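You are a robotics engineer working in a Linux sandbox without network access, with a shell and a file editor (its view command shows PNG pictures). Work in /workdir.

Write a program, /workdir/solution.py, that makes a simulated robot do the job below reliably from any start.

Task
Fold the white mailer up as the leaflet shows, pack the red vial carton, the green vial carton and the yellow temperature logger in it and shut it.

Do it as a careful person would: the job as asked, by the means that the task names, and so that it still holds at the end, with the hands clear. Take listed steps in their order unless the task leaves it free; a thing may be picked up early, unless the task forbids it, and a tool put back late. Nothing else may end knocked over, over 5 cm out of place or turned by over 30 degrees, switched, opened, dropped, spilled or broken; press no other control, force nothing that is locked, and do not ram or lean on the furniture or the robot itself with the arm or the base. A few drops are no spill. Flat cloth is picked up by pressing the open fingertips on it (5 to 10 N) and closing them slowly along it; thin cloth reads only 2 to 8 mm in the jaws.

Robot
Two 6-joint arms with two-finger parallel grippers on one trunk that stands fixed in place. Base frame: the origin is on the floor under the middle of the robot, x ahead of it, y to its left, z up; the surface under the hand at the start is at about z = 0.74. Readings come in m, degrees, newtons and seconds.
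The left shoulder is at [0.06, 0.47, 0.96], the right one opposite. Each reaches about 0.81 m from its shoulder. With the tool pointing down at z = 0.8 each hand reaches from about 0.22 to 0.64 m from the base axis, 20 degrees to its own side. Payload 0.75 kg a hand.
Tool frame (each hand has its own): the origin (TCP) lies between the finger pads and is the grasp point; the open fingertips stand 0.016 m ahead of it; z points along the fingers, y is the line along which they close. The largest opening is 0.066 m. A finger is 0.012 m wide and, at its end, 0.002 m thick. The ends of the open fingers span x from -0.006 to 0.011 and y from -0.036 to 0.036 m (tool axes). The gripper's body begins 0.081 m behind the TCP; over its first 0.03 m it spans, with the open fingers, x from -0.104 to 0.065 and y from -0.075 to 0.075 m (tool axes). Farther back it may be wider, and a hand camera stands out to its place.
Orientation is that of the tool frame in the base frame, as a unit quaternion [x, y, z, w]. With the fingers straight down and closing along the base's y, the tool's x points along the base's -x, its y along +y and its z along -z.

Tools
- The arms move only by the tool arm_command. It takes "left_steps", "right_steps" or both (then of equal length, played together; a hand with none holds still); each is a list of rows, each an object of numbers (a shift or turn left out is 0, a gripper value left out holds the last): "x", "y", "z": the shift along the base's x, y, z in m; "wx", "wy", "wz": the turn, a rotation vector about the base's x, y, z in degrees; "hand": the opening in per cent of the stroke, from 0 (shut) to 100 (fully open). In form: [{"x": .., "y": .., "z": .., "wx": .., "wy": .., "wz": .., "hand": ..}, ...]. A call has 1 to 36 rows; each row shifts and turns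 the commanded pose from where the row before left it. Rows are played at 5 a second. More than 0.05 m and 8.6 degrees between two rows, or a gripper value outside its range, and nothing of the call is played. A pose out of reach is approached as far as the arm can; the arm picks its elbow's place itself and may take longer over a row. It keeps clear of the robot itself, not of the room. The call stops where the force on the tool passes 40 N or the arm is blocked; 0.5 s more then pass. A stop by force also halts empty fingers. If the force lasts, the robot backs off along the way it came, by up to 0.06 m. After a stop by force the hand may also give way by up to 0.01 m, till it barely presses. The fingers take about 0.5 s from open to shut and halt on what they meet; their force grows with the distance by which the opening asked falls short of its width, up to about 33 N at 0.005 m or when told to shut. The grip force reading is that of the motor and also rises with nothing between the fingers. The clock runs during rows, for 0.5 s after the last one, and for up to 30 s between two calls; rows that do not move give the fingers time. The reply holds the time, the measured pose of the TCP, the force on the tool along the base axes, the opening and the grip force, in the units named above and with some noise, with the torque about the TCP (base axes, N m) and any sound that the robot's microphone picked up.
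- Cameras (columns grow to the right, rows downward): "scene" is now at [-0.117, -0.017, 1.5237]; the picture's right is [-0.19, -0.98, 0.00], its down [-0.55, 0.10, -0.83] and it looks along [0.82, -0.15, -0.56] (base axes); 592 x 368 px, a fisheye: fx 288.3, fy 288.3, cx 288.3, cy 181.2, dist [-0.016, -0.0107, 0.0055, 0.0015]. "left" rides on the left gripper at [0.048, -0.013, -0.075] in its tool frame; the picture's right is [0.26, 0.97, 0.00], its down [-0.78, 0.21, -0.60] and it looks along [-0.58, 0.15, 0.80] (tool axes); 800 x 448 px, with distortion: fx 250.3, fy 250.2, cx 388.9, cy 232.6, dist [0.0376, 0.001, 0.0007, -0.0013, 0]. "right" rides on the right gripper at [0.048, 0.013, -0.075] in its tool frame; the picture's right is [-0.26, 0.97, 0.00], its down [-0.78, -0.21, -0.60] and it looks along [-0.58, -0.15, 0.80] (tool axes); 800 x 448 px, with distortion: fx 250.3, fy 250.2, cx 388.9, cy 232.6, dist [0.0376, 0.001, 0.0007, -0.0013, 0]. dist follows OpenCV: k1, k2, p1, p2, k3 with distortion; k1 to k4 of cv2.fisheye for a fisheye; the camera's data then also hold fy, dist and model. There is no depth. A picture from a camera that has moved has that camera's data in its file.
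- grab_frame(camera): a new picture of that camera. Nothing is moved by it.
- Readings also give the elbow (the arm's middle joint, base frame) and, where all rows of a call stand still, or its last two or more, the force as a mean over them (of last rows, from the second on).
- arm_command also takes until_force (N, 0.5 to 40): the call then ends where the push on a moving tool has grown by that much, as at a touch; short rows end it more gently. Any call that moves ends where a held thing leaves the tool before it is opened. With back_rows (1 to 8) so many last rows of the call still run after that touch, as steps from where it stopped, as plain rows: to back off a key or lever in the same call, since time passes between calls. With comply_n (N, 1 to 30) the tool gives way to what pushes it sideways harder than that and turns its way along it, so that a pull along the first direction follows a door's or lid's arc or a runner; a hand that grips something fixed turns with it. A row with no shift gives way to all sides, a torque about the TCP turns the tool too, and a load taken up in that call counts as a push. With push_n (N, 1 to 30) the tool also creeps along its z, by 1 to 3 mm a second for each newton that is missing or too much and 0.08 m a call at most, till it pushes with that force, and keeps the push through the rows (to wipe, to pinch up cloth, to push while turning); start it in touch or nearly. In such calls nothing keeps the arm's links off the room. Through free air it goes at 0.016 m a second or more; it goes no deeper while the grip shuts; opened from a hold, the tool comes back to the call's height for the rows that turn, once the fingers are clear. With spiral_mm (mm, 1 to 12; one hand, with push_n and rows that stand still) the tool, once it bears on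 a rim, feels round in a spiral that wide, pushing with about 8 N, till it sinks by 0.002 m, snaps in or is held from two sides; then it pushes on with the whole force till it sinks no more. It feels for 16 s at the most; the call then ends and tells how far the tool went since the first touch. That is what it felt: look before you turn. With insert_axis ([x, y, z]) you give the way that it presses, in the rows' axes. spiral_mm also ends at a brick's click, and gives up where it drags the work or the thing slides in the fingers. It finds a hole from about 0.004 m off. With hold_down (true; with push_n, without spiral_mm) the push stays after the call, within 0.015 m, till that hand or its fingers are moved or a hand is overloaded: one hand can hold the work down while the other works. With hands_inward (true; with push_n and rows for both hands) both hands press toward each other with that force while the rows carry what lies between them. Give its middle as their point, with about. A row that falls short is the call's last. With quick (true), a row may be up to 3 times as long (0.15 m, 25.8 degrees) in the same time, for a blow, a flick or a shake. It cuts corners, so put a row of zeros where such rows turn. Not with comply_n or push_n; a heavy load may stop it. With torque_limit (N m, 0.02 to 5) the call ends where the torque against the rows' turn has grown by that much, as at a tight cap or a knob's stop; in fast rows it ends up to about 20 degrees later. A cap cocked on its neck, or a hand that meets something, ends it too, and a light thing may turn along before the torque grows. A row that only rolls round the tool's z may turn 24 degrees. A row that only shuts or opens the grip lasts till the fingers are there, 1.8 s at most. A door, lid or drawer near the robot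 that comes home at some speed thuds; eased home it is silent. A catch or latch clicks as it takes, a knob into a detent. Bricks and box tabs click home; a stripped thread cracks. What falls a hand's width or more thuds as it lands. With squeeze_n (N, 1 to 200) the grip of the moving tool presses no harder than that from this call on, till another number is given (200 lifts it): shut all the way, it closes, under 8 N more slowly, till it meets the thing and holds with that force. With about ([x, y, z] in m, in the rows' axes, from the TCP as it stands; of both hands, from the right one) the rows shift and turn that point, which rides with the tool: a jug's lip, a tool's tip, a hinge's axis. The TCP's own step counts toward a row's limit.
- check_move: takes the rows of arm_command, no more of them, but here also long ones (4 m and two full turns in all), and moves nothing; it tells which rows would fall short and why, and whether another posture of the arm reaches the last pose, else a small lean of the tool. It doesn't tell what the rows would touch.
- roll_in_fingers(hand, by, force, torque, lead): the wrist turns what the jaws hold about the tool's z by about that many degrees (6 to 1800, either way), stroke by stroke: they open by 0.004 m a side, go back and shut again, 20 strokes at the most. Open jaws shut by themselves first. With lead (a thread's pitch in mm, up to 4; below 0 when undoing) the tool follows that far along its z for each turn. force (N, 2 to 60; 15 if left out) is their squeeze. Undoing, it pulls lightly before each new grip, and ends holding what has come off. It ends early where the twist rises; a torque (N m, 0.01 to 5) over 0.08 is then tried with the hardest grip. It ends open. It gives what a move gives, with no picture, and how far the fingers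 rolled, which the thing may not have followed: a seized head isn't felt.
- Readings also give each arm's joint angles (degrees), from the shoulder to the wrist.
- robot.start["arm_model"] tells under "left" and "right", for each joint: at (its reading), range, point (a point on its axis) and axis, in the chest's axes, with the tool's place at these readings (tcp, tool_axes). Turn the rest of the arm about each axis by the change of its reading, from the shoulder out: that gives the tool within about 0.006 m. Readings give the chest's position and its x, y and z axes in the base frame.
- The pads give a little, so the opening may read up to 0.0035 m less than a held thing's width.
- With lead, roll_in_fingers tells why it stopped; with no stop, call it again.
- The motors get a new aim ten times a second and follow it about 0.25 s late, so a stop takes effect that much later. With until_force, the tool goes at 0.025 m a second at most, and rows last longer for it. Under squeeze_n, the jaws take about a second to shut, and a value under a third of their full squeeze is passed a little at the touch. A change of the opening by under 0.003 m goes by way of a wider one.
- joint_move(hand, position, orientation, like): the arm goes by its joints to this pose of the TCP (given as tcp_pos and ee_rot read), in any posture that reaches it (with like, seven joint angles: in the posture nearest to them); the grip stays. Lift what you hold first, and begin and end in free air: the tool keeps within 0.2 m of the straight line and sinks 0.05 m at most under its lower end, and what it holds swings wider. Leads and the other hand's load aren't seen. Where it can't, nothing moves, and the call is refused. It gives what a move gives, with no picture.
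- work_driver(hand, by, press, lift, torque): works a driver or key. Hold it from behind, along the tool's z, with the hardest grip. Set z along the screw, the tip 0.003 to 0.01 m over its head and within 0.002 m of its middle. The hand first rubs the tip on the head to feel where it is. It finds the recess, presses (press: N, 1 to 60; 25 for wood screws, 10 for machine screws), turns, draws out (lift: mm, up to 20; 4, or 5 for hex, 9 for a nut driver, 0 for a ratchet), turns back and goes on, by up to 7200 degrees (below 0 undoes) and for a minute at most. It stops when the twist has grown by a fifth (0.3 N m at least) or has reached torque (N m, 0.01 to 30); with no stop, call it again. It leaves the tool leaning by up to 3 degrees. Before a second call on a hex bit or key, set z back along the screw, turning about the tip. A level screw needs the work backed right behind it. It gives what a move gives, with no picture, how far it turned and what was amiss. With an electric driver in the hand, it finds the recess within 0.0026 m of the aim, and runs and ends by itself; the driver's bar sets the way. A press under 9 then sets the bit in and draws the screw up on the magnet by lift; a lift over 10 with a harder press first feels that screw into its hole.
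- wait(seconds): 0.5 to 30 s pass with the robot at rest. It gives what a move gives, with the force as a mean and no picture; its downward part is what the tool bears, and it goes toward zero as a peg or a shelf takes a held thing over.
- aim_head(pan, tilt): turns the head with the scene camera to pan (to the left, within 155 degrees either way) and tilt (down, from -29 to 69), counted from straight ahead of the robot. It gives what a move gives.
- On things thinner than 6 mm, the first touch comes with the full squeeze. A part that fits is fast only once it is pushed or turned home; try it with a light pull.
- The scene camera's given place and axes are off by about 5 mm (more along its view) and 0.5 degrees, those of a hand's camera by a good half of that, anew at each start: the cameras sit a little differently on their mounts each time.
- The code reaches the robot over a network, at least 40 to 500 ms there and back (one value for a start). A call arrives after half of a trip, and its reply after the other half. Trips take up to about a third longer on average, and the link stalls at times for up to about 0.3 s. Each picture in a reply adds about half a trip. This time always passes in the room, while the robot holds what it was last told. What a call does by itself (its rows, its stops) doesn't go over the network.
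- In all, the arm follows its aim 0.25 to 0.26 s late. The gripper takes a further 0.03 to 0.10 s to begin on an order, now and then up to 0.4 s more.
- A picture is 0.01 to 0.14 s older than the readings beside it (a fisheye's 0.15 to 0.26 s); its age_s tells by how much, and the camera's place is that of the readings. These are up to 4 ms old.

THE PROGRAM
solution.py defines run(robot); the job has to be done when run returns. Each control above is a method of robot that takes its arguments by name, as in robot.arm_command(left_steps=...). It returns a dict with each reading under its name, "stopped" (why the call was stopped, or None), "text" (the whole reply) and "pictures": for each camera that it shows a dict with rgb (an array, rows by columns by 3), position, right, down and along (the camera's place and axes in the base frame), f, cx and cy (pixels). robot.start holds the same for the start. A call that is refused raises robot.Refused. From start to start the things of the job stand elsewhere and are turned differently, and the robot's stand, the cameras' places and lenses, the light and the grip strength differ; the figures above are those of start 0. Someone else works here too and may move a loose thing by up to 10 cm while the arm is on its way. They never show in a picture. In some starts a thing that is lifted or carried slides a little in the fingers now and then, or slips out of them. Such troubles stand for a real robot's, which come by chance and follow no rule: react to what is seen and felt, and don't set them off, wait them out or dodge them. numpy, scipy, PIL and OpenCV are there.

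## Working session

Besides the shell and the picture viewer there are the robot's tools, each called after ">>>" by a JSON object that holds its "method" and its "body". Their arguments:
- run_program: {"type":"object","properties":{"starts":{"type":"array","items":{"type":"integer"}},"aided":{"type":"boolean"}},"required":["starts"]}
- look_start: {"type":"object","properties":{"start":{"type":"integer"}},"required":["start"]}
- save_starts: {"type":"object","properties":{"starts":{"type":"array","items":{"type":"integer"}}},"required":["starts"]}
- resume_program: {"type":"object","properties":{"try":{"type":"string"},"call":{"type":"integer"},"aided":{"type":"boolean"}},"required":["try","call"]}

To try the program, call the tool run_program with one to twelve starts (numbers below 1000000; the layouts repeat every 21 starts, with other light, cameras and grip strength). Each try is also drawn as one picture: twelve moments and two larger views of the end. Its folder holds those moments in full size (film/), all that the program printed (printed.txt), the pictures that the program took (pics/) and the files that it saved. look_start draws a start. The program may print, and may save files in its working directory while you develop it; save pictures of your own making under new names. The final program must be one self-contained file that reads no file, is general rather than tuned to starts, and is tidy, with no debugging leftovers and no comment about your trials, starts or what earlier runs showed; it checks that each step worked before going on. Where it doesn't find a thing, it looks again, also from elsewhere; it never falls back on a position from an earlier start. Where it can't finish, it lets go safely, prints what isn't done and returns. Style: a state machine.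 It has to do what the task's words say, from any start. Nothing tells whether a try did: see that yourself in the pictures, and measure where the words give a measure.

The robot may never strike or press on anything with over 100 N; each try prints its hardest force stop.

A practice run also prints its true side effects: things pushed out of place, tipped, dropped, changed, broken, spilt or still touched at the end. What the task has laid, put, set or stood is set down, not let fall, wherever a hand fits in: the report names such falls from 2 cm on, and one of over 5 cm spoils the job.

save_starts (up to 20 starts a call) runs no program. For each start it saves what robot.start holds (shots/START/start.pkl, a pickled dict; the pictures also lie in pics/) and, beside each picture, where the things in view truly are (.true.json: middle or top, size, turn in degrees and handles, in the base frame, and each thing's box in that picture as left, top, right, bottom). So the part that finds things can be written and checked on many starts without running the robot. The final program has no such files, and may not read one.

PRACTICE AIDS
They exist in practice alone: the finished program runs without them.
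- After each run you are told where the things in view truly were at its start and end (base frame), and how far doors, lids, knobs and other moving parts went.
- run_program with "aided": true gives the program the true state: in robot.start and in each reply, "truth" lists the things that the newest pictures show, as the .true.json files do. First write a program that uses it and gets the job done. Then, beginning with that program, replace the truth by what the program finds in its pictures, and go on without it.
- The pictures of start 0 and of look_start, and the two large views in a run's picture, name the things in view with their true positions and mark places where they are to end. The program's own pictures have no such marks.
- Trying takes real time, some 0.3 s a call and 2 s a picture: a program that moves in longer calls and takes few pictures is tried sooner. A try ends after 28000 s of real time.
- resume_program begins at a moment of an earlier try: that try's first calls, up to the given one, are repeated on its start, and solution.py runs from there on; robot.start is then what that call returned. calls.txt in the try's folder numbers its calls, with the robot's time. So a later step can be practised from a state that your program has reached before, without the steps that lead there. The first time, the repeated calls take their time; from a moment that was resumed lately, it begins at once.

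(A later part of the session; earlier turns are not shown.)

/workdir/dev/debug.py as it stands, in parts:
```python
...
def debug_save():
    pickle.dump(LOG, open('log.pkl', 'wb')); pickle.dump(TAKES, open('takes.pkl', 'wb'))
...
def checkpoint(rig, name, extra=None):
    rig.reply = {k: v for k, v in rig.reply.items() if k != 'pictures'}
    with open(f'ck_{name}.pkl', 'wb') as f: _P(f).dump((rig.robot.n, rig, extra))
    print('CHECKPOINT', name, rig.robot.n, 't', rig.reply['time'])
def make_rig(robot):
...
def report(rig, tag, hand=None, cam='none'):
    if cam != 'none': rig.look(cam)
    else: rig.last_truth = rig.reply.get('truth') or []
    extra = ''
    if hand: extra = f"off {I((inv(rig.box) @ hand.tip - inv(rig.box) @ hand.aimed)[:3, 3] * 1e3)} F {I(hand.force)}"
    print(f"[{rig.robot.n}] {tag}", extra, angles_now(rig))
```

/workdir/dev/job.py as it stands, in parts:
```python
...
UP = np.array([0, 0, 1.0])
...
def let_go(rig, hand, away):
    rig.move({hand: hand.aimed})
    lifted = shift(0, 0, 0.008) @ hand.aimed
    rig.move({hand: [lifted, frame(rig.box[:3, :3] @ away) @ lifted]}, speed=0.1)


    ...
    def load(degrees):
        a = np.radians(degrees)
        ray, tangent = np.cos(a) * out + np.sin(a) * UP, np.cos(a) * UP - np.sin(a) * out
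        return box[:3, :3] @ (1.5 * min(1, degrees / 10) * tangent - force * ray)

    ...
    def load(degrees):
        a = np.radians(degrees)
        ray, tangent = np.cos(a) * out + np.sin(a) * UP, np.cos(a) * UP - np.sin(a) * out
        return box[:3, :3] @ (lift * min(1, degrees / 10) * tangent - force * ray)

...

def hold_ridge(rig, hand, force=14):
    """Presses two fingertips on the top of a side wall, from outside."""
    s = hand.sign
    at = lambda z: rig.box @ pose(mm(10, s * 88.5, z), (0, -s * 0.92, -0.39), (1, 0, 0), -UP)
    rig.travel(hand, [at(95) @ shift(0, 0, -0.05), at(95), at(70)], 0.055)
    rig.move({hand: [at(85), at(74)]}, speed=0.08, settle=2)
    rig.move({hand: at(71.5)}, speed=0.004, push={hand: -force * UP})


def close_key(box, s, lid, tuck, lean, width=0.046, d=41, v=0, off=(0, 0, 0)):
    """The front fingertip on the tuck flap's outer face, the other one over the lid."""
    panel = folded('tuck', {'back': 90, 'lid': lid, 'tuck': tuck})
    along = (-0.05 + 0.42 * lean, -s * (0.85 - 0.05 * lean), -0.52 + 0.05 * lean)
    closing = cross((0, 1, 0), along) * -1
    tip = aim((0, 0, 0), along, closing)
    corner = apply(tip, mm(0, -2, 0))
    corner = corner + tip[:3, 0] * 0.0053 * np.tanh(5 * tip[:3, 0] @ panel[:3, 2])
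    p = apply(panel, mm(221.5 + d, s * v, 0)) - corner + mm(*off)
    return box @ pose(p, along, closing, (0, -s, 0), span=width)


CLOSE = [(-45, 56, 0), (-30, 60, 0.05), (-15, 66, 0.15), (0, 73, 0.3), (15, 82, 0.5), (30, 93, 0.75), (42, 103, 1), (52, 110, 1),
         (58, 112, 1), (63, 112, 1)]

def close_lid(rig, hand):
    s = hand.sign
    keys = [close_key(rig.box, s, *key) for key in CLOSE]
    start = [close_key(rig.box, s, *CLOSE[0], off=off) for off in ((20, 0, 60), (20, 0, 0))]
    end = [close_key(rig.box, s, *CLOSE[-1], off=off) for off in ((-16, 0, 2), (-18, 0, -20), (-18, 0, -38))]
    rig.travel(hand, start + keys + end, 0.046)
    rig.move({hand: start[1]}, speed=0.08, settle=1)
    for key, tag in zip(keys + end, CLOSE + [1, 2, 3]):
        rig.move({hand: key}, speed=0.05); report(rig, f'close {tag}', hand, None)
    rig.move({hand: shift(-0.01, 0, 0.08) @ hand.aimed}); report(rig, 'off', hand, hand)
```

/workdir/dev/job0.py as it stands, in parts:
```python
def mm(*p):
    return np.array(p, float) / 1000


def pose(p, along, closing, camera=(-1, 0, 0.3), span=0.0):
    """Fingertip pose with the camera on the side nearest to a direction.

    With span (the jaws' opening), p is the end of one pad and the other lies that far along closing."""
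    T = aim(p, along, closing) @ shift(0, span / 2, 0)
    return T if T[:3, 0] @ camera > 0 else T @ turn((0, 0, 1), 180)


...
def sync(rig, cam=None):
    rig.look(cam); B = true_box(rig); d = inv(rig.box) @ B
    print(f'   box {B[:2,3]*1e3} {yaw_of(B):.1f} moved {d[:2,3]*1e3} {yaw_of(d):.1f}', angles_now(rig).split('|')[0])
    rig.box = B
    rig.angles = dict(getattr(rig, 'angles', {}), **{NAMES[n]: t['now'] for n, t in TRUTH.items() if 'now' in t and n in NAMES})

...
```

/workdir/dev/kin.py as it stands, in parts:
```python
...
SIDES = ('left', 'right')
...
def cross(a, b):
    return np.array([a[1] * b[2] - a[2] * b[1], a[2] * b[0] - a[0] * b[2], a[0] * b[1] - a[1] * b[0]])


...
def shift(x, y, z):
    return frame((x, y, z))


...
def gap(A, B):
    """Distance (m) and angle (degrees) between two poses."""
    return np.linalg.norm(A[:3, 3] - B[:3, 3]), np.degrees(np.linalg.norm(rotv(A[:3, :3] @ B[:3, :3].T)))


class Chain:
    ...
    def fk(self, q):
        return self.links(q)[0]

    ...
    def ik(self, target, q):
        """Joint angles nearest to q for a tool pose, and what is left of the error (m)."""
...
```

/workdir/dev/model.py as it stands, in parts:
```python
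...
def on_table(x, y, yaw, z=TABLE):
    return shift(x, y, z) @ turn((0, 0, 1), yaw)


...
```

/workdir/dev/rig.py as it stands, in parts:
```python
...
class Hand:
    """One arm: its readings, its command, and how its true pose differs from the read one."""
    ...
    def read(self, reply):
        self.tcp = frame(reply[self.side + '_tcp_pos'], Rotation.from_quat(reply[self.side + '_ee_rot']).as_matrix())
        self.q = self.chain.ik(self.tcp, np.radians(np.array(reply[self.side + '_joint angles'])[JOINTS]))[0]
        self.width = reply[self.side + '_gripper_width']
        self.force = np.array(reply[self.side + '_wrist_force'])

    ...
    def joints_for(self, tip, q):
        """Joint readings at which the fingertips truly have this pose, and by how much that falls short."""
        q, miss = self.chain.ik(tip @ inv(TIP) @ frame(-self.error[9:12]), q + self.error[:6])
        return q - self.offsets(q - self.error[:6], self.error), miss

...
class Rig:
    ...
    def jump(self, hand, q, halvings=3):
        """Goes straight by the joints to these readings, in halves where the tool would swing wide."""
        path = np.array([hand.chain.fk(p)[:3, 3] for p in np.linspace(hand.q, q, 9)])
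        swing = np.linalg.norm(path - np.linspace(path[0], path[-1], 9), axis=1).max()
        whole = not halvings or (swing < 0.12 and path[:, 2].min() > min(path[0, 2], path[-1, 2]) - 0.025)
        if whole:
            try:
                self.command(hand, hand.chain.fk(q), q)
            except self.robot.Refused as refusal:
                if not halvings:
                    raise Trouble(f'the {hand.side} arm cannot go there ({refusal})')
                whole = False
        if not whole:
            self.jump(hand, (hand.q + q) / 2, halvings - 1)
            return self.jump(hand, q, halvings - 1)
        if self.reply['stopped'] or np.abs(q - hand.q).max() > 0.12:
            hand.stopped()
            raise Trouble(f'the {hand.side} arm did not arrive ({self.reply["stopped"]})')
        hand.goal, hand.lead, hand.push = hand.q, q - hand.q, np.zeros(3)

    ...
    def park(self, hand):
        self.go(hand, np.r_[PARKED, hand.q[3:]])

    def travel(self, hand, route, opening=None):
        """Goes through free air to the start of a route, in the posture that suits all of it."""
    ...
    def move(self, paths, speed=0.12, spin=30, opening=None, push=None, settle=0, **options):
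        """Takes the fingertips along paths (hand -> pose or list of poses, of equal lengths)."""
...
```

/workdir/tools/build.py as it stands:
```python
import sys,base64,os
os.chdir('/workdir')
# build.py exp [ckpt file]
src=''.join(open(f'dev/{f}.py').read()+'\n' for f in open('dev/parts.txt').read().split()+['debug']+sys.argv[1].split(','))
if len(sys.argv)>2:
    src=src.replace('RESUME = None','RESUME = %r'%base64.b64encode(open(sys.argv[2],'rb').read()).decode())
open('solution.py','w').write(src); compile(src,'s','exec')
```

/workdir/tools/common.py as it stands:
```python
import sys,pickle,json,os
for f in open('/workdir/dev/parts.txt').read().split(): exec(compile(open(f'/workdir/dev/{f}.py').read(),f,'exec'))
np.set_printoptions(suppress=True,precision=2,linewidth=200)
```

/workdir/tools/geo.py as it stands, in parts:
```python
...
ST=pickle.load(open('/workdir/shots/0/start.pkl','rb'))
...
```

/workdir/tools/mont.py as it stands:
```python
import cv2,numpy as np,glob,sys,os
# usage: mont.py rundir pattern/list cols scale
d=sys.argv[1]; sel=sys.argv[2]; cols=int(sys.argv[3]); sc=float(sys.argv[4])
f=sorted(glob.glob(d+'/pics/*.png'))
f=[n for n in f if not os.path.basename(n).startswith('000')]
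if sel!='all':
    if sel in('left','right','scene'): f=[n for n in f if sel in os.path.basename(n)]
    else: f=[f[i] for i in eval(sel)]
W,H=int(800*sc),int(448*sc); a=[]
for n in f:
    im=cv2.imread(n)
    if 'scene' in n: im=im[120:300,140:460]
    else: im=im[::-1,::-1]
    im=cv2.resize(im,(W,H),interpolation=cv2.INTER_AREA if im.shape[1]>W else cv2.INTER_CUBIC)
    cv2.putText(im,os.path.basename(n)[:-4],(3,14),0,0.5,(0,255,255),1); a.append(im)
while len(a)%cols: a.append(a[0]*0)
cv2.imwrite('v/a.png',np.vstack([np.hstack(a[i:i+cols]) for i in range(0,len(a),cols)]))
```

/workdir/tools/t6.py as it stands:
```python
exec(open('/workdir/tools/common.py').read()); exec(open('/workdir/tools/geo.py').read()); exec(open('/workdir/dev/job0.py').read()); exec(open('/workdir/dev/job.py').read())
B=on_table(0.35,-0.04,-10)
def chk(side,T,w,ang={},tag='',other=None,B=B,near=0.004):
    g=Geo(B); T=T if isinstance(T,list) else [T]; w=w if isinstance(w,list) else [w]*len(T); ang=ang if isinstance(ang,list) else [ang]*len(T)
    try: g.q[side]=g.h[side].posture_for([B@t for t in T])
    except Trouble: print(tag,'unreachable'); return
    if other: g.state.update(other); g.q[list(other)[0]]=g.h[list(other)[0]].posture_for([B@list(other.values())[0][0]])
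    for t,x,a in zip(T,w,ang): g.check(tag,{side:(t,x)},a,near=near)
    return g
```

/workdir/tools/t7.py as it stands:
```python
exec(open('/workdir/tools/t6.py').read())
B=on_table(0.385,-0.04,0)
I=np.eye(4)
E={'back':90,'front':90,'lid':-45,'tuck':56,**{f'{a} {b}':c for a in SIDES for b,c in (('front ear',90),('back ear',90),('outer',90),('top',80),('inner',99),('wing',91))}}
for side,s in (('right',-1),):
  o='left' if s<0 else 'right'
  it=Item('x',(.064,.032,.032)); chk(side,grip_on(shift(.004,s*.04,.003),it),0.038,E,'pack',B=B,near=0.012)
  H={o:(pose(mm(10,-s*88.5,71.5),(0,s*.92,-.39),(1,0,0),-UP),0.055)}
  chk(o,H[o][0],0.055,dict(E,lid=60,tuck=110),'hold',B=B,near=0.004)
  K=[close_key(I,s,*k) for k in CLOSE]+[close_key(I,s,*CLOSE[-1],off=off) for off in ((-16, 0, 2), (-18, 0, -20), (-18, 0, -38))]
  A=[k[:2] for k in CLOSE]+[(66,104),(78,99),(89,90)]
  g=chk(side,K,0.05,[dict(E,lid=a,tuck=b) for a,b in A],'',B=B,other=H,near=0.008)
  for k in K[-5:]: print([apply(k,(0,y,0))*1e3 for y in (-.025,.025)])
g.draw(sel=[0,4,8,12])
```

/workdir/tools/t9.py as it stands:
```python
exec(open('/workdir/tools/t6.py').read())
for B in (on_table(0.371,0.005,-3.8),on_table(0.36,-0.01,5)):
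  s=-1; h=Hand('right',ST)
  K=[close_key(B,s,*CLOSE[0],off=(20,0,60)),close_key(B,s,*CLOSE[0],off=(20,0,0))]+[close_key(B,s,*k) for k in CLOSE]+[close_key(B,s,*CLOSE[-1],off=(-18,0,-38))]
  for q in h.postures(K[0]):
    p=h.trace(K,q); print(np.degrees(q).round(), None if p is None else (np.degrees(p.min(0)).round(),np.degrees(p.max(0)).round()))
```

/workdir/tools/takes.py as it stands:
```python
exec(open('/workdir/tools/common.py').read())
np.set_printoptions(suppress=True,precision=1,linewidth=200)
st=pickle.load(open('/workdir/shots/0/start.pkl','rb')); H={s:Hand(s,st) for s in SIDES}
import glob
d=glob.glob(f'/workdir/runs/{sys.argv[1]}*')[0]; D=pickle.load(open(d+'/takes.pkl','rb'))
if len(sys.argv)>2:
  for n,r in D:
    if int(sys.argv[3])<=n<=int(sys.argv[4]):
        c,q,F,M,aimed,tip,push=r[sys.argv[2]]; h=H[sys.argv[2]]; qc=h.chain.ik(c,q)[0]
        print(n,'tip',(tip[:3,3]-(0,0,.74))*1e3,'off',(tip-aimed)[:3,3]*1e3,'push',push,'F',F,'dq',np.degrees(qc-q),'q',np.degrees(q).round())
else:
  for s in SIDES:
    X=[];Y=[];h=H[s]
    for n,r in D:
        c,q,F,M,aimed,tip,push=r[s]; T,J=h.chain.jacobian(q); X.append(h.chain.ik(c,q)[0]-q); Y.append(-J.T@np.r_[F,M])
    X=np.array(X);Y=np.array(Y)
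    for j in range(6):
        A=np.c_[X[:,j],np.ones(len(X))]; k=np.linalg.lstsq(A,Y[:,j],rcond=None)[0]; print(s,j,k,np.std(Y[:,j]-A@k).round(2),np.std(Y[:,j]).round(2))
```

```bash
cd /workdir; sed -i 's/return box @ pose(p, along, closing, (0, -s, 0), span=width)/return box @ pose(p, along, closing, (0, s, 0), span=width)/' dev/job.py; python3 tools/t9.py; sed -i 's/B=on_table(0.385,-0.04,0)/B=on_table(0.371,0.005,-3.8)/; s/g=chk(side,K,0.05,/g=chk(side,K,0.046,/; /^g.draw/d; /for k in K\[-5/d' tools/t7.py; python3 tools/t7.py | tail -13; python3 tools/build.py job0,job,e4 runs/076_start0/ck_packed.pkl
```

```text
[ 31.  46.  50.  57.  60. -72.] None
[  31.   46.   50. -123.  -60.  108.] (array([  31.,   23.,   50., -123.,  -60.,  -44.]), array([ 61.,  49., 117.,  -0., -20., 108.]))
[ 31.  53.  37.  56.  71. -71.] None
[  31.   53.   37. -124.  -71.  109.] (array([  31.,   22.,   37., -124.,  -71.,  -36.]), array([ 56.,  55., 122., -19., -27., 109.]))
 R q[  32   45   64 -116  -53   96] [tuck:f+0 -16]
 R q[  35   37   75 -113  -48   91] [tuck:f+0 -15]
 R q[  38   31   86 -108  -41   82] [tuck:f+0 -15]
 R q[ 43  25  97 -98 -33  67] [tuck:f+0 -15]
 R q[ 48  23 106 -78 -24  41] [tuck:f+0 -15]
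 R q[ 54  23 113 -40 -20  -3] [lid:f-0 5] [tuck:f+0 -17]
 R q[ 58  25 116  -7 -23 -40] [lid:f-0 6] [tuck:f+0 -17]
 R q[ 58  28 116  -6 -26 -41] [lid:f-0 6] [tuck:f+0 -18]
 R q[ 59  30 116  -5 -28 -41] [lid:f-0 5] [tuck:f+0 -18]
 R q[ 59  31 116  -5 -29 -42] [lid:f-0 4] [tuck:f+0 -19]
 R q[ 61  30 118  -1 -30 -44] [lid:f-0 3]
 R q[ 61  34 117   0 -33 -44] deck 185 [front:f+0 5] [lid:f-0 -26]
 R q[ 61  37 117   0 -36 -44] deck 184 [front:f+0 5] [lid:f-0 -28] [right front ear:cam 7] [right outer:cam 4] [right top:cam 5]
```

```bash
cd /workdir; sed -i 's/along = (-0.05 + 0.42 \* lean, -s \* (0.85 - 0.05 \* lean), -0.52 + 0.05 \* lean)/along = (-0.05 + 0.4 * lean, -s * 0.84, -0.52 + 0.09 * lean)/; s/width=0.046, d=41, v=0,/width=0.046, d=41, v=5,/' dev/job.py; python3 tools/t7.py | tail -9; python3 tools/build.py job0,job,e4 runs/076_start0/ck_packed.pkl
```

```text
 R q[ 47  22 108 -75 -26  37] [tuck:f+0 -15]
 R q[ 52  23 115 -40 -24  -4] [lid:f-0 5] [tuck:f+0 -17]
 R q[ 57  26 118 -13 -29 -36] [lid:f-0 6] [tuck:f+0 -17]
 R q[ 57  29 118 -11 -32 -37] [lid:f-0 6] [tuck:f+0 -18]
 R q[ 57  30 118 -11 -33 -38] [lid:f-0 5] [tuck:f+0 -18]
 R q[ 57  32 118 -10 -35 -39] [front:f+0 8] [lid:f-0 4] [tuck:f+0 -19]
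 R q[ 59  31 120  -6 -35 -41] [lid:f-0 3]
 R q[ 60  34 119  -6 -39 -42] deck 187 [front:f+0 5] [lid:f-0 -25]
 R q[ 60  38 119  -5 -41 -42] deck 185 [front:f+0 5] [lid:f-0 -27] [right outer:cam 5] [right top:cam 7]
```

>>> {"method": "resume_program", "body": {"try": "076_start0", "call": 639, "aided": true}}

```text
start 0: the program crashed; ended at 828 s after 8 calls; force stops 0; side effects: none; picture: runs/077_start0/film.png
truly, at the start (base frame, m): white mailer middle [0.323, -0.028, 0.741], turned -106.0 degrees; red vial carton middle [0.319, 0.277, 0.756], turned -115.0 degrees; white mailer inside top [0.327, -0.029, 0.743], turned -106.0 degrees; green vial carton middle [0.436, 0.258, 0.756], turned -93.0 degrees; yellow temperature logger middle [0.35, -0.436, 0.749], turned -130.0 degrees; white mailer left wall top middle [0.367, 0.126, 0.741], turned to 0.0 degrees (shut 90.0, open 0.0); white mailer left outer wall middle [0.358, 0.092, 0.741], turned to -0.0 degrees (shut 90.0, open 0.0); white mailer left front ear middle [0.274, 0.105, 0.741], turned to -0.0 degrees (shut 90.0, open 0.0); white mailer left inner wall middle [0.377, 0.159, 0.741], turned to 0.0 degrees (shut 90.0, open 0.0); white mailer right back ear middle [0.372, -0.16, 0.741], turned to 0.0 degrees (shut 90.0, open 0.0); white mailer right outer wall middle [0.288, -0.148, 0.741], turned to -0.0 degrees (shut 90.0, open 0.0); white mailer right wall top middle [0.278, -0.181, 0.741], turned to 0.0 degrees (shut 90.0, open 0.0); white mailer left back ear middle [0.435, 0.058, 0.741], turned to 0.0 degrees (shut 90.0, open 0.0); white mailer right inner wall middle [0.269, -0.214, 0.741], turned to 0.0 degrees (shut 90.0, open 0.0); white mailer back wall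 middle [0.405, -0.051, 0.741], turned to -0.0 degrees (shut 90.0, open 0.0); white mailer front wall middle [0.241, -0.004, 0.741], turned to 0.0 degrees (shut 90.0, open 0.0)
truly, at the end (base frame, m): white mailer middle [0.371, 0.005, 0.741], turned -94.0 degrees; red vial carton middle [0.378, 0.046, 0.759], turned 180.0 degrees; white mailer inside top [0.375, 0.005, 0.743], turned -94.0 degrees; green vial carton middle [0.371, -0.033, 0.759], turned 178.0 degrees; yellow temperature logger middle [0.38, 0.0, 0.752], turned -2.0 degrees; white mailer left outer wall middle [0.377, 0.098, 0.773], turned to 89.6 degrees (shut 90.0, open 0.0); white mailer left wall top middle [0.377, 0.095, 0.805], turned to 81.4 degrees (shut 90.0, open 0.0); white mailer left inner wall middle [0.377, 0.091, 0.775], turned to 97.8 degrees (shut 90.0, open 0.0); white mailer left lid wing middle [0.453, 0.082, 0.857], turned to 90.1 degrees (shut 90.0, open 0.0); white mailer front wall middle [0.317, 0.008, 0.773], turned to 89.0 degrees (shut 90.0, open 0.0); white mailer back wall middle [0.425, 0.001, 0.773], turned to 89.8 degrees (shut 90.0, open 0.0); white mailer lid middle [0.463, -0.001, 0.84], turned to -46.7 degrees (shut 90.0, open 0.0); white mailer right wall top middle [0.365, -0.085, 0.805], turned to 80.0 degrees (shut 90.0, open 0.0); white mailer tuck flap middle [0.497, -0.003, 0.904], turned to 56.6 degrees (shut 90.0, open 0.0); white mailer right lid wing middle [0.442, -0.081, 0.857], turned to 90.9 degrees (shut 90.0, open 0.0); leaflet middle [0.715, -0.106, 0.873], turned -88.0 degrees
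truly, parts that move: white mailer left wall top turns from 90 (shut) to 0 (open) degrees: 0 at the start, 0 to 81.4 on the way, 81.4 at the end; white mailer left outer wall turns from 90 (shut) to 0 (open) degrees: -0 at the start, -0 to 89.6 on the way, 89.6 at the end; white mailer left front ear turns from 90 (shut) to 0 (open) degrees: -0 at the start, -0 to 89.5 on the way, 89.5 at the end; white mailer left inner wall turns from 90 (shut) to 0 (open) degrees: 0 at the start, 0 to 97.9 on the way, 97.8 at the end; white mailer right back ear turns from 90 (shut) to 0 (open) degrees: 0 at the start, 0 to 0 on the way, 0 at the end; white mailer right outer wall turns from 90 (shut) to 0 (open) degrees: -0 at the start, -0 to 89.6 on the way, 89.6 at the end; white mailer right wall top turns from 90 (shut) to 0 (open) degrees: 0 at the start, 0 to 80 on the way, 80 at the end; white mailer left back ear turns from 90 (shut) to 0 (open) degrees: 0 at the start, 0 to 0 on the way, 0 at the end
   box [371.1   5. ] -3.7 moved [0. 0.] 0.0 Rwing=91 Lwing=90 Lwall top=81 Rwall top=80 tuck flap=57 Louter=90 Router=90 Linner=98 Rinner=99 
   box [371.    4.9] -3.8 moved [-0.1 -0.2] -0.0 Lfront ear=90 front=89 back=90 lid=-47 
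Traceback (most recent call last):
  File "solution.py", line 1458, in run
    close_lid(rig,R); rig.park(R); let_go(rig,L,mm(0,60,30)); rig.park(L); sync(rig)
    ~~~~~~~~~^^^^^^^
  File "solution.py", line 1447, in close_lid
    rig.travel(hand, start + keys + end, 0.046)
    ~~~~~~~~~~^^^^^^^^^^^^^^^^^^^^^^^^^^^^^^^^^
  File "solution.py", line 652, in travel
    self.go(hand, q)
    ~~~~~~~^^^^^^^^^
  File "solution.py", line 642, in go
    self.jump(hand, q)
    ~~~~~~~~~^^^^^^^^^
  File "solution.py", line 588, in jump
    self.jump(hand, (hand.q + q) / 2, halvings - 1)
    ~~~~~~~~~^^^^^^^^^^^^^^^^^^^^^^^^^^^^^^^^^^^^^^
  File "solution.py", line 592, in jump
    raise Trouble(f'the {hand.side} arm did not arrive ({self.reply["stopped"]})')
<run_path>.Trouble: the right arm did not arrive (None)
```

```bash
cd /workdir; python3 tools/takes.py 077 right 645 648 | cut -c1-200; tail -4 runs/077_start0/calls.txt; cat > tools/t9.py <<'E'
exec(open('/workdir/tools/t6.py').read())
T=pickle.load(open('/workdir/runs/077_start0/takes.pkl','rb'))
h=Hand('right',ST)
n,d=T[-1]; c,q=d['right'][:2]; print(np.degrees(q), np.degrees(h.chain.ik(c,q)[0]), gap(c,h.chain.fk(q)))
print(np.degrees(T[-2][1]['right'][1]))
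E
python3 tools/t9.py
```

```text
645 tip [ 480.7 -413.8  281.8] off [-2.1 -2.4  5.2] push [0. 0. 0.] F [1.9 0.8 0.2] dq [ 0.1 -1.  -0.3 -0.3 -0.   0.3] q [  15.    1.   95.  -12.   67. -111.]
647 tip [ 700.3 -230.   393. ] off [217.5 181.4 116.3] push [0. 0. 0.] F [-8.5 -7.   3.7] dq [  -7.8  -23.1   20.6   47.3   64.3 -102.1] q [ 23.  23.  74. -60.   2.  -9.]
644 824.2 s arm_command
645 825.7 s arm_command
646 825.8 s grab_frame
647 828.2 s joint_move
[ 22.77  23.08  74.39 -59.98   2.47  -8.58] [  15.     -0.     95.    -12.7    66.78 -110.71] (np.float64(0.28666142788568216), np.float64(79.84053187804035))
[  14.88    0.97   95.33  -12.4    66.83 -111.02]
```

```bash
cd /workdir; python3 - <<'E'
s=open('dev/rig.py').read()
s=s.replace('''            self.jump(hand, (hand.q + q) / 2, halvings - 1)
''','''            middles = [hand.q + t * (q - hand.q) for t in (0.5, 0.4, 0.6, 0.3, 0.7)]
            self.jump(hand, max(middles, key=lambda p: min(abs(p[4]), 0.25)), halvings - 1)
''')
s=s.replace("np.abs(q - hand.q).max() > 0.12:","np.abs(q - hand.q).max() > 0.5 or gap(hand.tcp, hand.command)[0] > 0.03:")
open('dev/rig.py','w').write(s)
E
python3 tools/build.py job0,job,e4 runs/076_start0/ck_packed.pkl
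```

```text
(no output)
```

>>> {"method": "resume_program", "body": {"try": "076_start0", "call": 639, "aided": true}}

```text
start 0: the program crashed; ended at 856 s after 41 calls; force stops 0; side effects: none; picture: runs/078_start0/film.png
truly, at the start (base frame, m): white mailer middle [0.323, -0.028, 0.741], turned -106.0 degrees; red vial carton middle [0.319, 0.277, 0.756], turned -115.0 degrees; white mailer inside top [0.327, -0.029, 0.743], turned -106.0 degrees; green vial carton middle [0.436, 0.258, 0.756], turned -93.0 degrees; yellow temperature logger middle [0.35, -0.436, 0.749], turned -130.0 degrees; white mailer left wall top middle [0.367, 0.126, 0.741], turned to 0.0 degrees (shut 90.0, open 0.0); white mailer left outer wall middle [0.358, 0.092, 0.741], turned to -0.0 degrees (shut 90.0, open 0.0); white mailer left front ear middle [0.274, 0.105, 0.741], turned to -0.0 degrees (shut 90.0, open 0.0); white mailer left inner wall middle [0.377, 0.159, 0.741], turned to 0.0 degrees (shut 90.0, open 0.0); white mailer right back ear middle [0.372, -0.16, 0.741], turned to 0.0 degrees (shut 90.0, open 0.0); white mailer right outer wall middle [0.288, -0.148, 0.741], turned to -0.0 degrees (shut 90.0, open 0.0); white mailer right wall top middle [0.278, -0.181, 0.741], turned to 0.0 degrees (shut 90.0, open 0.0); white mailer left back ear middle [0.435, 0.058, 0.741], turned to 0.0 degrees (shut 90.0, open 0.0); white mailer right inner wall middle [0.269, -0.214, 0.741], turned to 0.0 degrees (shut 90.0, open 0.0); white mailer back wall middle [0.405, -0.051, 0.741], turned to -0.0 degrees (shut 90.0, open 0.0); white mailer front wall middle [0.241, -0.004, 0.741], turned to 0.0 degrees (shut 90.0, open 0.0)
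truly, at the end (base frame, m): white mailer middle [0.351, 0.007, 0.741], turned -98.0 degrees; red vial carton middle [0.361, 0.05, 0.759], turned 176.0 degrees; white mailer inside top [0.355, 0.007, 0.743], turned -98.0 degrees; green vial carton middle [0.349, -0.031, 0.759], turned 174.0 degrees; yellow temperature logger middle [0.36, 0.003, 0.752], turned -6.0 degrees; white mailer left outer wall middle [0.363, 0.1, 0.773], turned to 89.6 degrees (shut 90.0, open 0.0); white mailer left inner wall middle [0.362, 0.093, 0.775], turned to 97.7 degrees (shut 90.0, open 0.0); white mailer left wall top middle [0.363, 0.097, 0.805], turned to 81.5 degrees (shut 90.0, open 0.0); white mailer left lid wing middle [0.423, 0.08, 0.861], turned to 90.0 degrees (shut 90.0, open 0.0); white mailer back wall middle [0.404, 0.0, 0.773], turned to 89.8 degrees (shut 90.0, open 0.0); white mailer front wall middle [0.297, 0.015, 0.773], turned to 89.1 degrees (shut 90.0, open 0.0); white mailer lid middle [0.432, -0.003, 0.849], turned to -31.5 degrees (shut 90.0, open 0.0); white mailer tuck flap middle [0.449, -0.006, 0.92], turned to 51.6 degrees (shut 90.0, open 0.0); white mailer right wall top middle [0.339, -0.082, 0.805], turned to 80.0 degrees (shut 90.0, open 0.0); white mailer right lid wing middle [0.401, -0.082, 0.861], turned to 90.8 degrees (shut 90.0, open 0.0); leaflet middle [0.715, -0.106, 0.873], turned -88.0 degrees
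truly, parts that move: white mailer left wall top turns from 90 (shut) to 0 (open) degrees: 0 at the start, 0 to 81.5 on the way, 81.5 at the end; white mailer left outer wall turns from 90 (shut) to 0 (open) degrees: -0 at the start, -0 to 90.4 on the way, 89.6 at the end; white mailer left front ear turns from 90 (shut) to 0 (open) degrees: -0 at the start, -0 to 90 on the way, 89.5 at the end; white mailer left inner wall turns from 90 (shut) to 0 (open) degrees: 0 at the start, 0 to 97.9 on the way, 97.7 at the end; white mailer right back ear turns from 90 (shut) to 0 (open) degrees: 0 at the start, 0 to 0 on the way, 0 at the end; white mailer right outer wall turns from 90 (shut) to 0 (open) degrees: -0 at the start, -0 to 89.6 on the way, 89.6 at the end; white mailer right wall top turns from 90 (shut) to 0 (open) degrees: 0 at the start, 0 to 80 on the way, 80 at the end; white mailer left back ear turns from 90 (shut) to 0 (open) degrees: 0 at the start, 0 to 89.5 on the way, 89.5 at the end
   box [371.1   5. ] -3.7 moved [0. 0.] 0.0 Rwing=91 Lwing=90 Lwall top=81 Rwall top=80 tuck flap=57 Louter=90 Router=90 Linner=98 Rinner=99 
   box [371.    4.9] -3.8 moved [-0.1 -0.1] -0.0 Lfront ear=90 front=89 back=90 lid=-47 
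[653] close (-45, 56, 0) off 0,-1,-10 F 16,10,-3 tuck flap=71 lid=-43 | box 371 5 0 -4 t0
[655] close (-30, 60, 0.05) off 0,-1,-10 F 15,9,-3 lid=-30 | box 371 5 0 -4 t0
[657] close (-15, 66, 0.15) off 1,-1,-8 F 13,8,-3 lid=-26 | box 346 9 0 -7 t0
[659] close (0, 73, 0.3) off 1,-0,-3 F 11,8,-2 tuck flap=82 lid=-12 | box 345 9 0 -7 t0
[661] close (15, 82, 0.5) off 0,1,-0 F 9,7,-3 tuck flap=103 lid=-4 | box 345 9 0 -7 t0
[663] close (30, 93, 0.75) off 1,1,5 F 2,1,8 tuck flap=111 lid=-12 | box 345 9 0 -7 t0
[665] close (42, 103, 1) off 0,-0,-2 F 2,2,4 lid=-22 tuck flap=63 | box 345 9 0 -7 t0
[667] close (52, 110, 1) off 1,-0,-2 F 2,2,4  | box 345 9 0 -7 t0
[669] close (58, 112, 1) off -0,-1,-2 F -2,-4,5  | box 345 9 0 -7 t0
[671] close (63, 112, 1) off -0,-1,-2 F -4,-6,6  | box 345 9 0 -7 t0
[673] close 1 off 0,-1,-4 F 6,8,-8  | box 345 9 0 -7 t0
[675] close 2 off 2,4,11 F -4,-10,16  | box 347 13 0 -7 t0
[677] close 3 off 4,9,30 F -8,-19,31  | box 350 18 0 -8 t0
[679] off off -1,-1,-4 F 6,7,-9 Lback ear=90 | box 344 11 0 -7 t0
Traceback (most recent call last):
  File "solution.py", line 1459, in run
    close_lid(rig,R); rig.park(R); let_go(rig,L,mm(0,60,30)); rig.park(L); sync(rig)
                      ~~~~~~~~^^^
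  File "solution.py", line 646, in park
    self.go(hand, np.r_[PARKED, hand.q[3:]])
    ~~~~~~~^^^^^^^^^^^^^^^^^^^^^^^^^^^^^^^^^
  File "solution.py", line 643, in go
    self.jump(hand, q)
    ~~~~~~~~~^^^^^^^^^
  File "solution.py", line 593, in jump
    raise Trouble(f'the {hand.side} arm did not arrive ({self.reply["stopped"]})')
<run_path>.Trouble: the right arm did not arrive (None)
```

```bash
cd /workdir; python3 tools/takes.py 078 left 643 661 | cut -c1-150;  python3 tools/takes.py 078 right 679 683 | cut -c1-200; python3 tools/mont.py runs/078_start0 "1,3,4,5,6,7" 3 0.9
```

```text
643 tip [385.5  92.6  72.8] off [-1.4 -0.1 -1.2] push [0. 0. 0.] F [-6.3  4.6  4.8] dq [-6.7 -8.2  4.8 -7.5  3.5  4.3] q [  28.   38.  112.   97.   59
644 tip [387.   92.1  73.3] off [ 0.1 -0.6 -0.7] push [0. 0. 0.] F [-6.8  3.3  4.7] dq [ 0.2 -0.2 -0.5  0.3  0.2 -0.7] q [  28.   38.  111.   97.   60
645 tip [374.5 104.2  38.2] off [-12.4  11.6 -33.3] push [  0.   0. -14.] F [ 1.4 -1.4  3.6] dq [-0.1 -2.8 -0.8  4.7  3.   0.9] q [  27.   41.  112.  
647 tip [374.4 104.7  37.8] off [-12.4  12.  -33.7] push [  0.   0. -14.] F [ 0.3 -0.8  3.9] dq [-0.  -0.2  0.   0.  -0.2 -0.2] q [  27.   41.  112.  
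648 tip [374.1 104.9  37.3] off [-12.8  12.3 -34.2] push [  0.   0. -14.] F [ 0.4 -0.8  3.7] dq [ 0.  -0.4  0.   0.1 -0.4 -0. ] q [  27.   41.  112.  
649 tip [373.7 105.5  36.2] off [-13.2  12.8 -35.3] push [  0.   0. -14.] F [-1.5  0.6  4.7] dq [-0.  -0.3 -0.1  0.2 -0.1 -0.1] q [  27.   41.  112.  
650 tip [373.6 105.6  36. ] off [-13.3  12.9 -35.5] push [  0.   0. -14.] F [-1.2  0.7  3.4] dq [-0.  -0.4 -0.1  0.2 -0.1 -0.1] q [  27.   41.  112.  
651 tip [373.6 105.6  35.8] off [-13.3  13.  -35.7] push [  0.   0. -14.] F [-1.  1.  3.] dq [-0.  -0.4 -0.1  0.2 -0.1 -0.1] q [  27.   41.  112.   93
652 tip [373.8 105.7  35.5] off [-13.1  13.1 -36. ] push [  0.   0. -14.] F [-1.8  1.5  3.1] dq [ 0.  -0.5 -0.   0.2 -0.1 -0. ] q [  27.   41.  112.  
654 tip [373.7 105.8  35.3] off [-13.1  13.2 -36.2] push [  0.   0. -14.] F [-0.7 -0.3  3.5] dq [ 0.  -0.4 -0.1  0.2 -0.  -0. ] q [  27.   41.  112.  
656 tip [373.7 105.9  35.1] off [-13.2  13.3 -36.4] push [  0.   0. -14.] F [-0.4 -0.2  3.3] dq [ 0.  -0.5 -0.   0.3 -0.  -0.2] q [  27.   41.  112.  
658 tip [373.5 106.   34.9] off [-13.4  13.4 -36.6] push [  0.   0. -14.] F [-1.1  0.4  2.5] dq [ 0.  -0.5 -0.1  0.3 -0.  -0.1] q [  27.   41.  112.  
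660 tip [373.4 106.   34.7] off [-13.5  13.4 -36.8] push [  0.   0. -14.] F [-1.   1.1  3. ] dq [ 0.  -0.5 -0.1  0.2 -0.  -0.1] q [  27.   41.  112.  
680 tip [ 613.5 -320.7  548. ] off [ 298.1 -326.5  415.5] push [0. 0. 0.] F [ 0.6  0.4 -6.1] dq [46.8 18.8 26.3  0.3 -0.4  0.1] q [ 15.   2.  96.  -4. -31. -40.]
```

View /workdir/v/a.png

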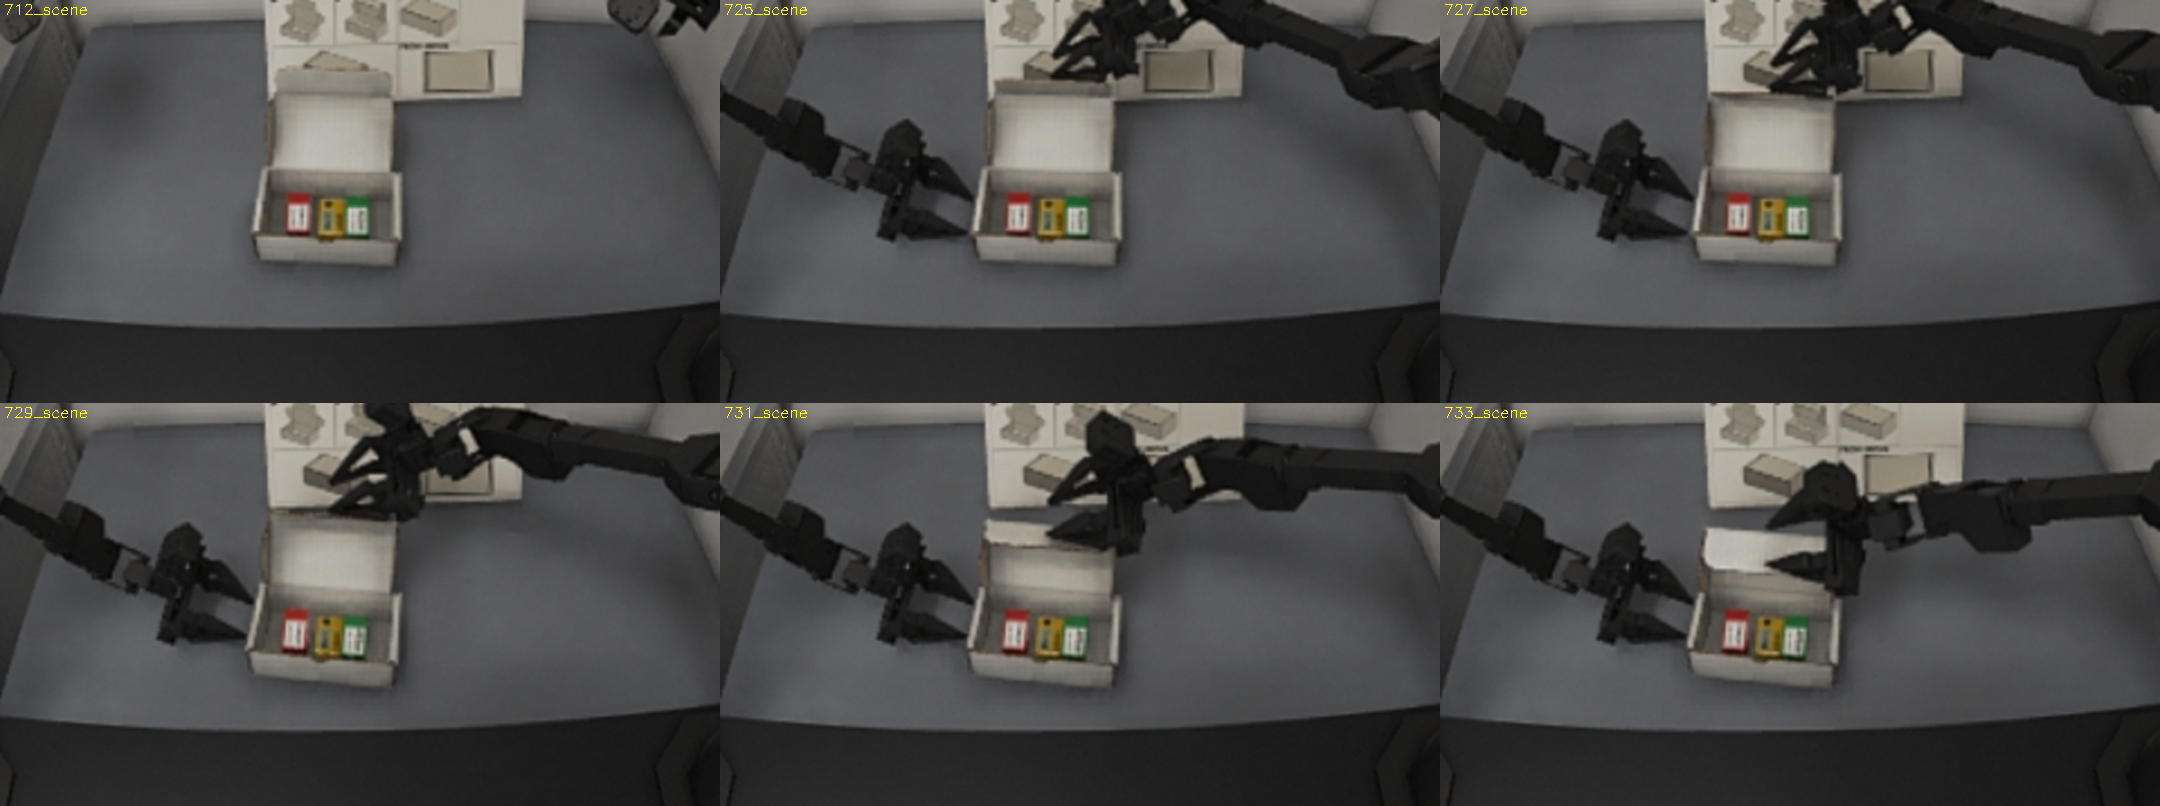

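```bash
cd /workdir; python3 - <<'E'
s=open('dev/rig.py').read()
s=s.replace("gap(hand.tcp, hand.command)[0] > 0.03:","gap(hand.tcp, hand.command)[0] > 0.06:")
open('dev/rig.py','w').write(s)
s=open('dev/job.py').read()
a=s.index('def hold_ridge('); b=s.index('def close_key')
s=s[:a]+'''def hold_ridge(rig, hand, force=10):
    """Lays both fingers across the top of a side wall, from outside, and presses."""
    s = hand.sign
    at = lambda z: rig.box @ pose(mm(-22, s * 76, z), (0, -s * 0.92, -0.39), (1, 0, 0), -UP)
    rig.travel(hand, [at(95) @ shift(0, 0, -0.05), at(95), at(70)], 0.025)
    rig.move({hand: [at(85), at(71)]}, speed=0.08, settle=2)
    rig.move({hand: at(69)}, speed=0.004, push={hand: -force * UP})


def back_up(rig, hand):
    """Lays the back of a finger along the back wall, as a stop."""
    s = hand.sign
    along = (-0.37, -s * 0.84, -0.39)
    at = lambda u, z: rig.box @ pose(mm(u, -s * 22, z), along, cross(along, UP), -UP)
    rig.travel(hand, [at(85, 80), at(70, 34), at(58, 34)], 0)
    rig.move({hand: at(68, 34)}, speed=0.08)
    rig.move({hand: at(59, 34)}, speed=0.02)


'''+s[b:]
a=s.index('def close_lid(')
s=s[:a]+'''def close_lid(rig, hand, helper):
    s = hand.sign
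    hold_ridge(rig, helper); report(rig, 'ridge', helper, None)
    keys = [close_key(rig.box, s, *key) for key in CLOSE]
    start = [close_key(rig.box, s, *CLOSE[0], off=off) for off in ((20, 0, 60), (20, 0, 0))]
    end = [close_key(rig.box, s, *CLOSE[-1], off=off) for off in ((-16, 0, 2), (-18, 0, -20), (-18, 0, -38))]
    rig.travel(hand, start + keys + end, 0.046)
    rig.move({hand: start[1]}, speed=0.08, settle=1)
    rig.move({hand: keys[:5]}, speed=0.06); report(rig, f'up', hand, None)
    rig.angles.update(lid=15, tuck=82)
    let_go(rig, helper, mm(0, -s * 60, 20))
    back_up(rig, helper); report(rig, 'backed', helper, None)
    checkpoint(rig, 'backed')
    for key, tag in zip(keys[5:] + end, CLOSE[5:] + [1, 2, 3]):
        rig.move({hand: key}, speed=0.05); report(rig, f'close {tag}', hand, None)
    rig.move({hand: shift(-0.01, 0, 0.08) @ hand.aimed}); report(rig, 'off', hand, hand)
    rig.angles.update(lid=90, tuck=90)
'''
open('dev/job.py','w').write(s)
E
cat > tools/t7.py <<'E'
exec(open('/workdir/tools/t6.py').read())
B=on_table(0.371,0.005,-3.8)
E={'back':90,'front':90,'lid':-45,'tuck':56,**{f'{a} {b}':c for a in SIDES for b,c in (('front ear',90),('back ear',90),('outer',90),('top',80),('inner',99),('wing',91))}}
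s=1
chk('left',pose(mm(-22, s * 76, 69), (0, -s * 0.92, -0.39), (1, 0, 0), -UP),0.025,dict(E,lid=15,tuck=82),'ridge',B=B,near=0.008)
along = (-0.37, -s * 0.84, -0.39)
chk('left',[pose(mm(u,-22,z),along,cross(along,UP),-UP) for u,z in ((85,80),(68,34),(59,34))],0,dict(E,lid=15,tuck=82),'back',B=B,near=0.008)
E
python3 tools/t7.py
cat > dev/e4.py <<'E'
def run(robot):
  try:
    rig,_=make_rig(robot); L,R=rig.left,rig.right
    sync(rig)
    close_lid(rig,R,L); rig.park(R); let_go(rig,L,mm(30,30,60)); rig.park(L); sync(rig)
    checkpoint(rig,'shut')
  finally: debug_save()
E
python3 tools/build.py job0,job,e4 runs/076_start0/ck_packed.pkl
```

```text
ridge L q[ 32  37 117 -75 -57  28] [left front ear:f-0 5] [left outer:f+0 2] [left top:f+0 -3] [left inner:f-0 -0] [left wing:f+0 5]
back unreachable
```

```bash
cd /workdir; cat > tools/t9.py <<'E'
exec(open('/workdir/tools/t6.py').read())
B=on_table(0.371,0.005,-3.8); s=1; h=Hand('left',ST)
for along in ((-0.37, -0.84, -0.39),(-0.36,-0.78,-0.5)):
 for cam in (-1,1):
  for u,z in ((85,80),(59,34)):
    T=B@pose(mm(u,-22,z),along,cross(along,UP),cam*UP)
    for w in ((0,70,90),(90,70,-90)):
      q,m=h.joints_for(T,np.radians(np.r_[30,30,100,w])); print(along,cam,u,np.degrees(q).round(),round(m*1e3))
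E
python3 tools/t9.py
```

```text
(-0.37, -0.84, -0.39) -1 85 [ 33.  65.  49.  71.  74. 175.] 259
(-0.37, -0.84, -0.39) -1 85 [  33.   68.   43.   70.   77. -108.] 0
(-0.37, -0.84, -0.39) -1 59 [ 35.  67.  56.  74.  71. 175.] 231
(-0.37, -0.84, -0.39) -1 59 [  35.   68.   53.   73.   73. -117.] 0
(-0.37, -0.84, -0.39) 1 85 [33. 69. 43. 70. 77. 72.] 0
(-0.37, -0.84, -0.39) 1 85 [33. 69. 43. 70. 77. 72.] 0
(-0.37, -0.84, -0.39) 1 59 [34. 69. 52. 73. 73. 62.] 0
(-0.37, -0.84, -0.39) 1 59 [34. 69. 52. 73. 73. 62.] 0
(-0.36, -0.78, -0.5) -1 85 [ 34.  63.  48.  63.  73. 175.] 275
(-0.36, -0.78, -0.5) -1 85 [  34.   67.   41.   62.   76. -103.] 0
(-0.36, -0.78, -0.5) -1 59 [ 36.  64.  56.  67.  69. 175.] 247
(-0.36, -0.78, -0.5) -1 59 [  36.   66.   52.   65.   71. -112.] 0
(-0.36, -0.78, -0.5) 1 85 [34. 67. 41. 62. 76. 76.] 0
(-0.36, -0.78, -0.5) 1 85 [34. 67. 41. 62. 76. 76.] 0
(-0.36, -0.78, -0.5) 1 59 [35. 67. 52. 66. 71. 67.] 0
(-0.36, -0.78, -0.5) 1 59 [35. 67. 52. 66. 71. 67.] 0
```

```bash
cd /workdir; python3 - <<'E'
s=open('dev/job.py').read()
s=s.replace("along = (-0.37, -s * 0.84, -0.39)","along = (-0.37, -s * 0.75, -0.55)").replace("mm(u, -s * 22, z)","mm(u, -s * 12, z)").replace("[at(85, 80), at(70, 34), at(58, 34)]","[at(75, 85), at(68, 34), at(58, 34)]").replace("d=41, v=5,","d=41, v=0,")
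open('dev/job.py','w').write(s)
s=open('tools/t7.py').read()
s=s.replace("(-0.37, -s * 0.84, -0.39)","(-0.37, -s * 0.75, -0.55)").replace("-22,z","-12,z").replace("(85,80)","(75,85)")
open('tools/t7.py','w').write(s)
E
python3 tools/t7.py; python3 tools/build.py job0,job,e4 runs/076_start0/ck_packed.pkl
```

```text
ridge L q[ 32  37 117 -75 -57  28] [left front ear:f-0 5] [left outer:f+0 2] [left top:f+0 -3] [left inner:f-0 -0] [left wing:f+0 5]
back L q[  35   62   47   59   76 -104] [lid:rail 5] [tuck:rail 7] [left wing:rail 7]
back L q[  35   67   49   61   73 -109] [back:f-1 7] [lid:rail -16] [left outer:rail 7] [left top:rail 6] [left wing:rail -13]
back L q[  35   65   53   62   71 -111] [back:f-0 -27] [lid:rail -21] [left outer:rail 7] [left top:rail 5] [left inner:rail 6] [left wing:rail -22]
```

```bash
cd /workdir; cat > tools/t9.py <<'E'
exec(open('/workdir/tools/t6.py').read())
E={'back':90,'front':90,'lid':15,'tuck':82,**{f'{a} {b}':c for a in SIDES for b,c in (('front ear',90),('back ear',90),('outer',90),('top',80),('inner',99),('wing',91))}}
for B in (on_table(0.371,0.005,-3.8),on_table(0.365,0.015,0)):
 for along,v in (((-0.46,-0.8,-0.39),0),((-0.48,-0.75,-0.45),0),((-0.42,-0.82,-0.39),5)):
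  chk('left',[pose(mm(u,v,z),along,cross(along,UP),-UP) for u,z in ((58,42),)],0,E,'back',B=B,near=0.015)
E
python3 tools/t9.py
```

```text
back L q[  32   69   48   69   80 -116] [back:f-0 -22] [lid:f-1 1] [left back ear:rail 15] [left outer:rail 11] [left top:rail 13] [left wing:rail 8]
back unreachable
back L q[  32   66   55   71   77 -119] [back:f-0 -22] [lid:f-1 -3] [left back ear:f-3 15] [left outer:rail 13] [left wing:rail 10]
back L q[  32   64   61   72   76 -122] [back:f-0 -22] [lid:f-1 1] [left back ear:rail 15] [left outer:rail 11] [left top:rail 13] [left wing:rail 8]
back L q[  32   64   58   67   77 -119] [back:f-0 -22] [lid:f-1 1] [left outer:rail 14] [left wing:rail 6]
back L q[  31   61   66   74   73 -124] [back:f-0 -22] [lid:f-1 -3] [left back ear:f-3 15] [left outer:rail 13] [left wing:rail 10]
```

```bash
cd /workdir; python3 - <<'E'
s=open('dev/job.py').read()
s=s.replace("along = (-0.37, -s * 0.75, -0.55)","along = (-0.44, -s * 0.81, -0.39)").replace("mm(u, -s * 12, z)","mm(u, s * 6, z)").replace("[at(75, 85), at(68, 34), at(58, 34)]","[at(70, 90), at(66, 38), at(58, 38)]").replace("at(68, 34)","at(66, 38)").replace("at(59, 34)","at(58.5, 38)").replace("d=41, v=0,","d=41, v=-3,")
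open('dev/job.py','w').write(s)
E
python3 tools/build.py job0,job,e4 runs/076_start0/ck_packed.pkl
```

```text
(no output)
```

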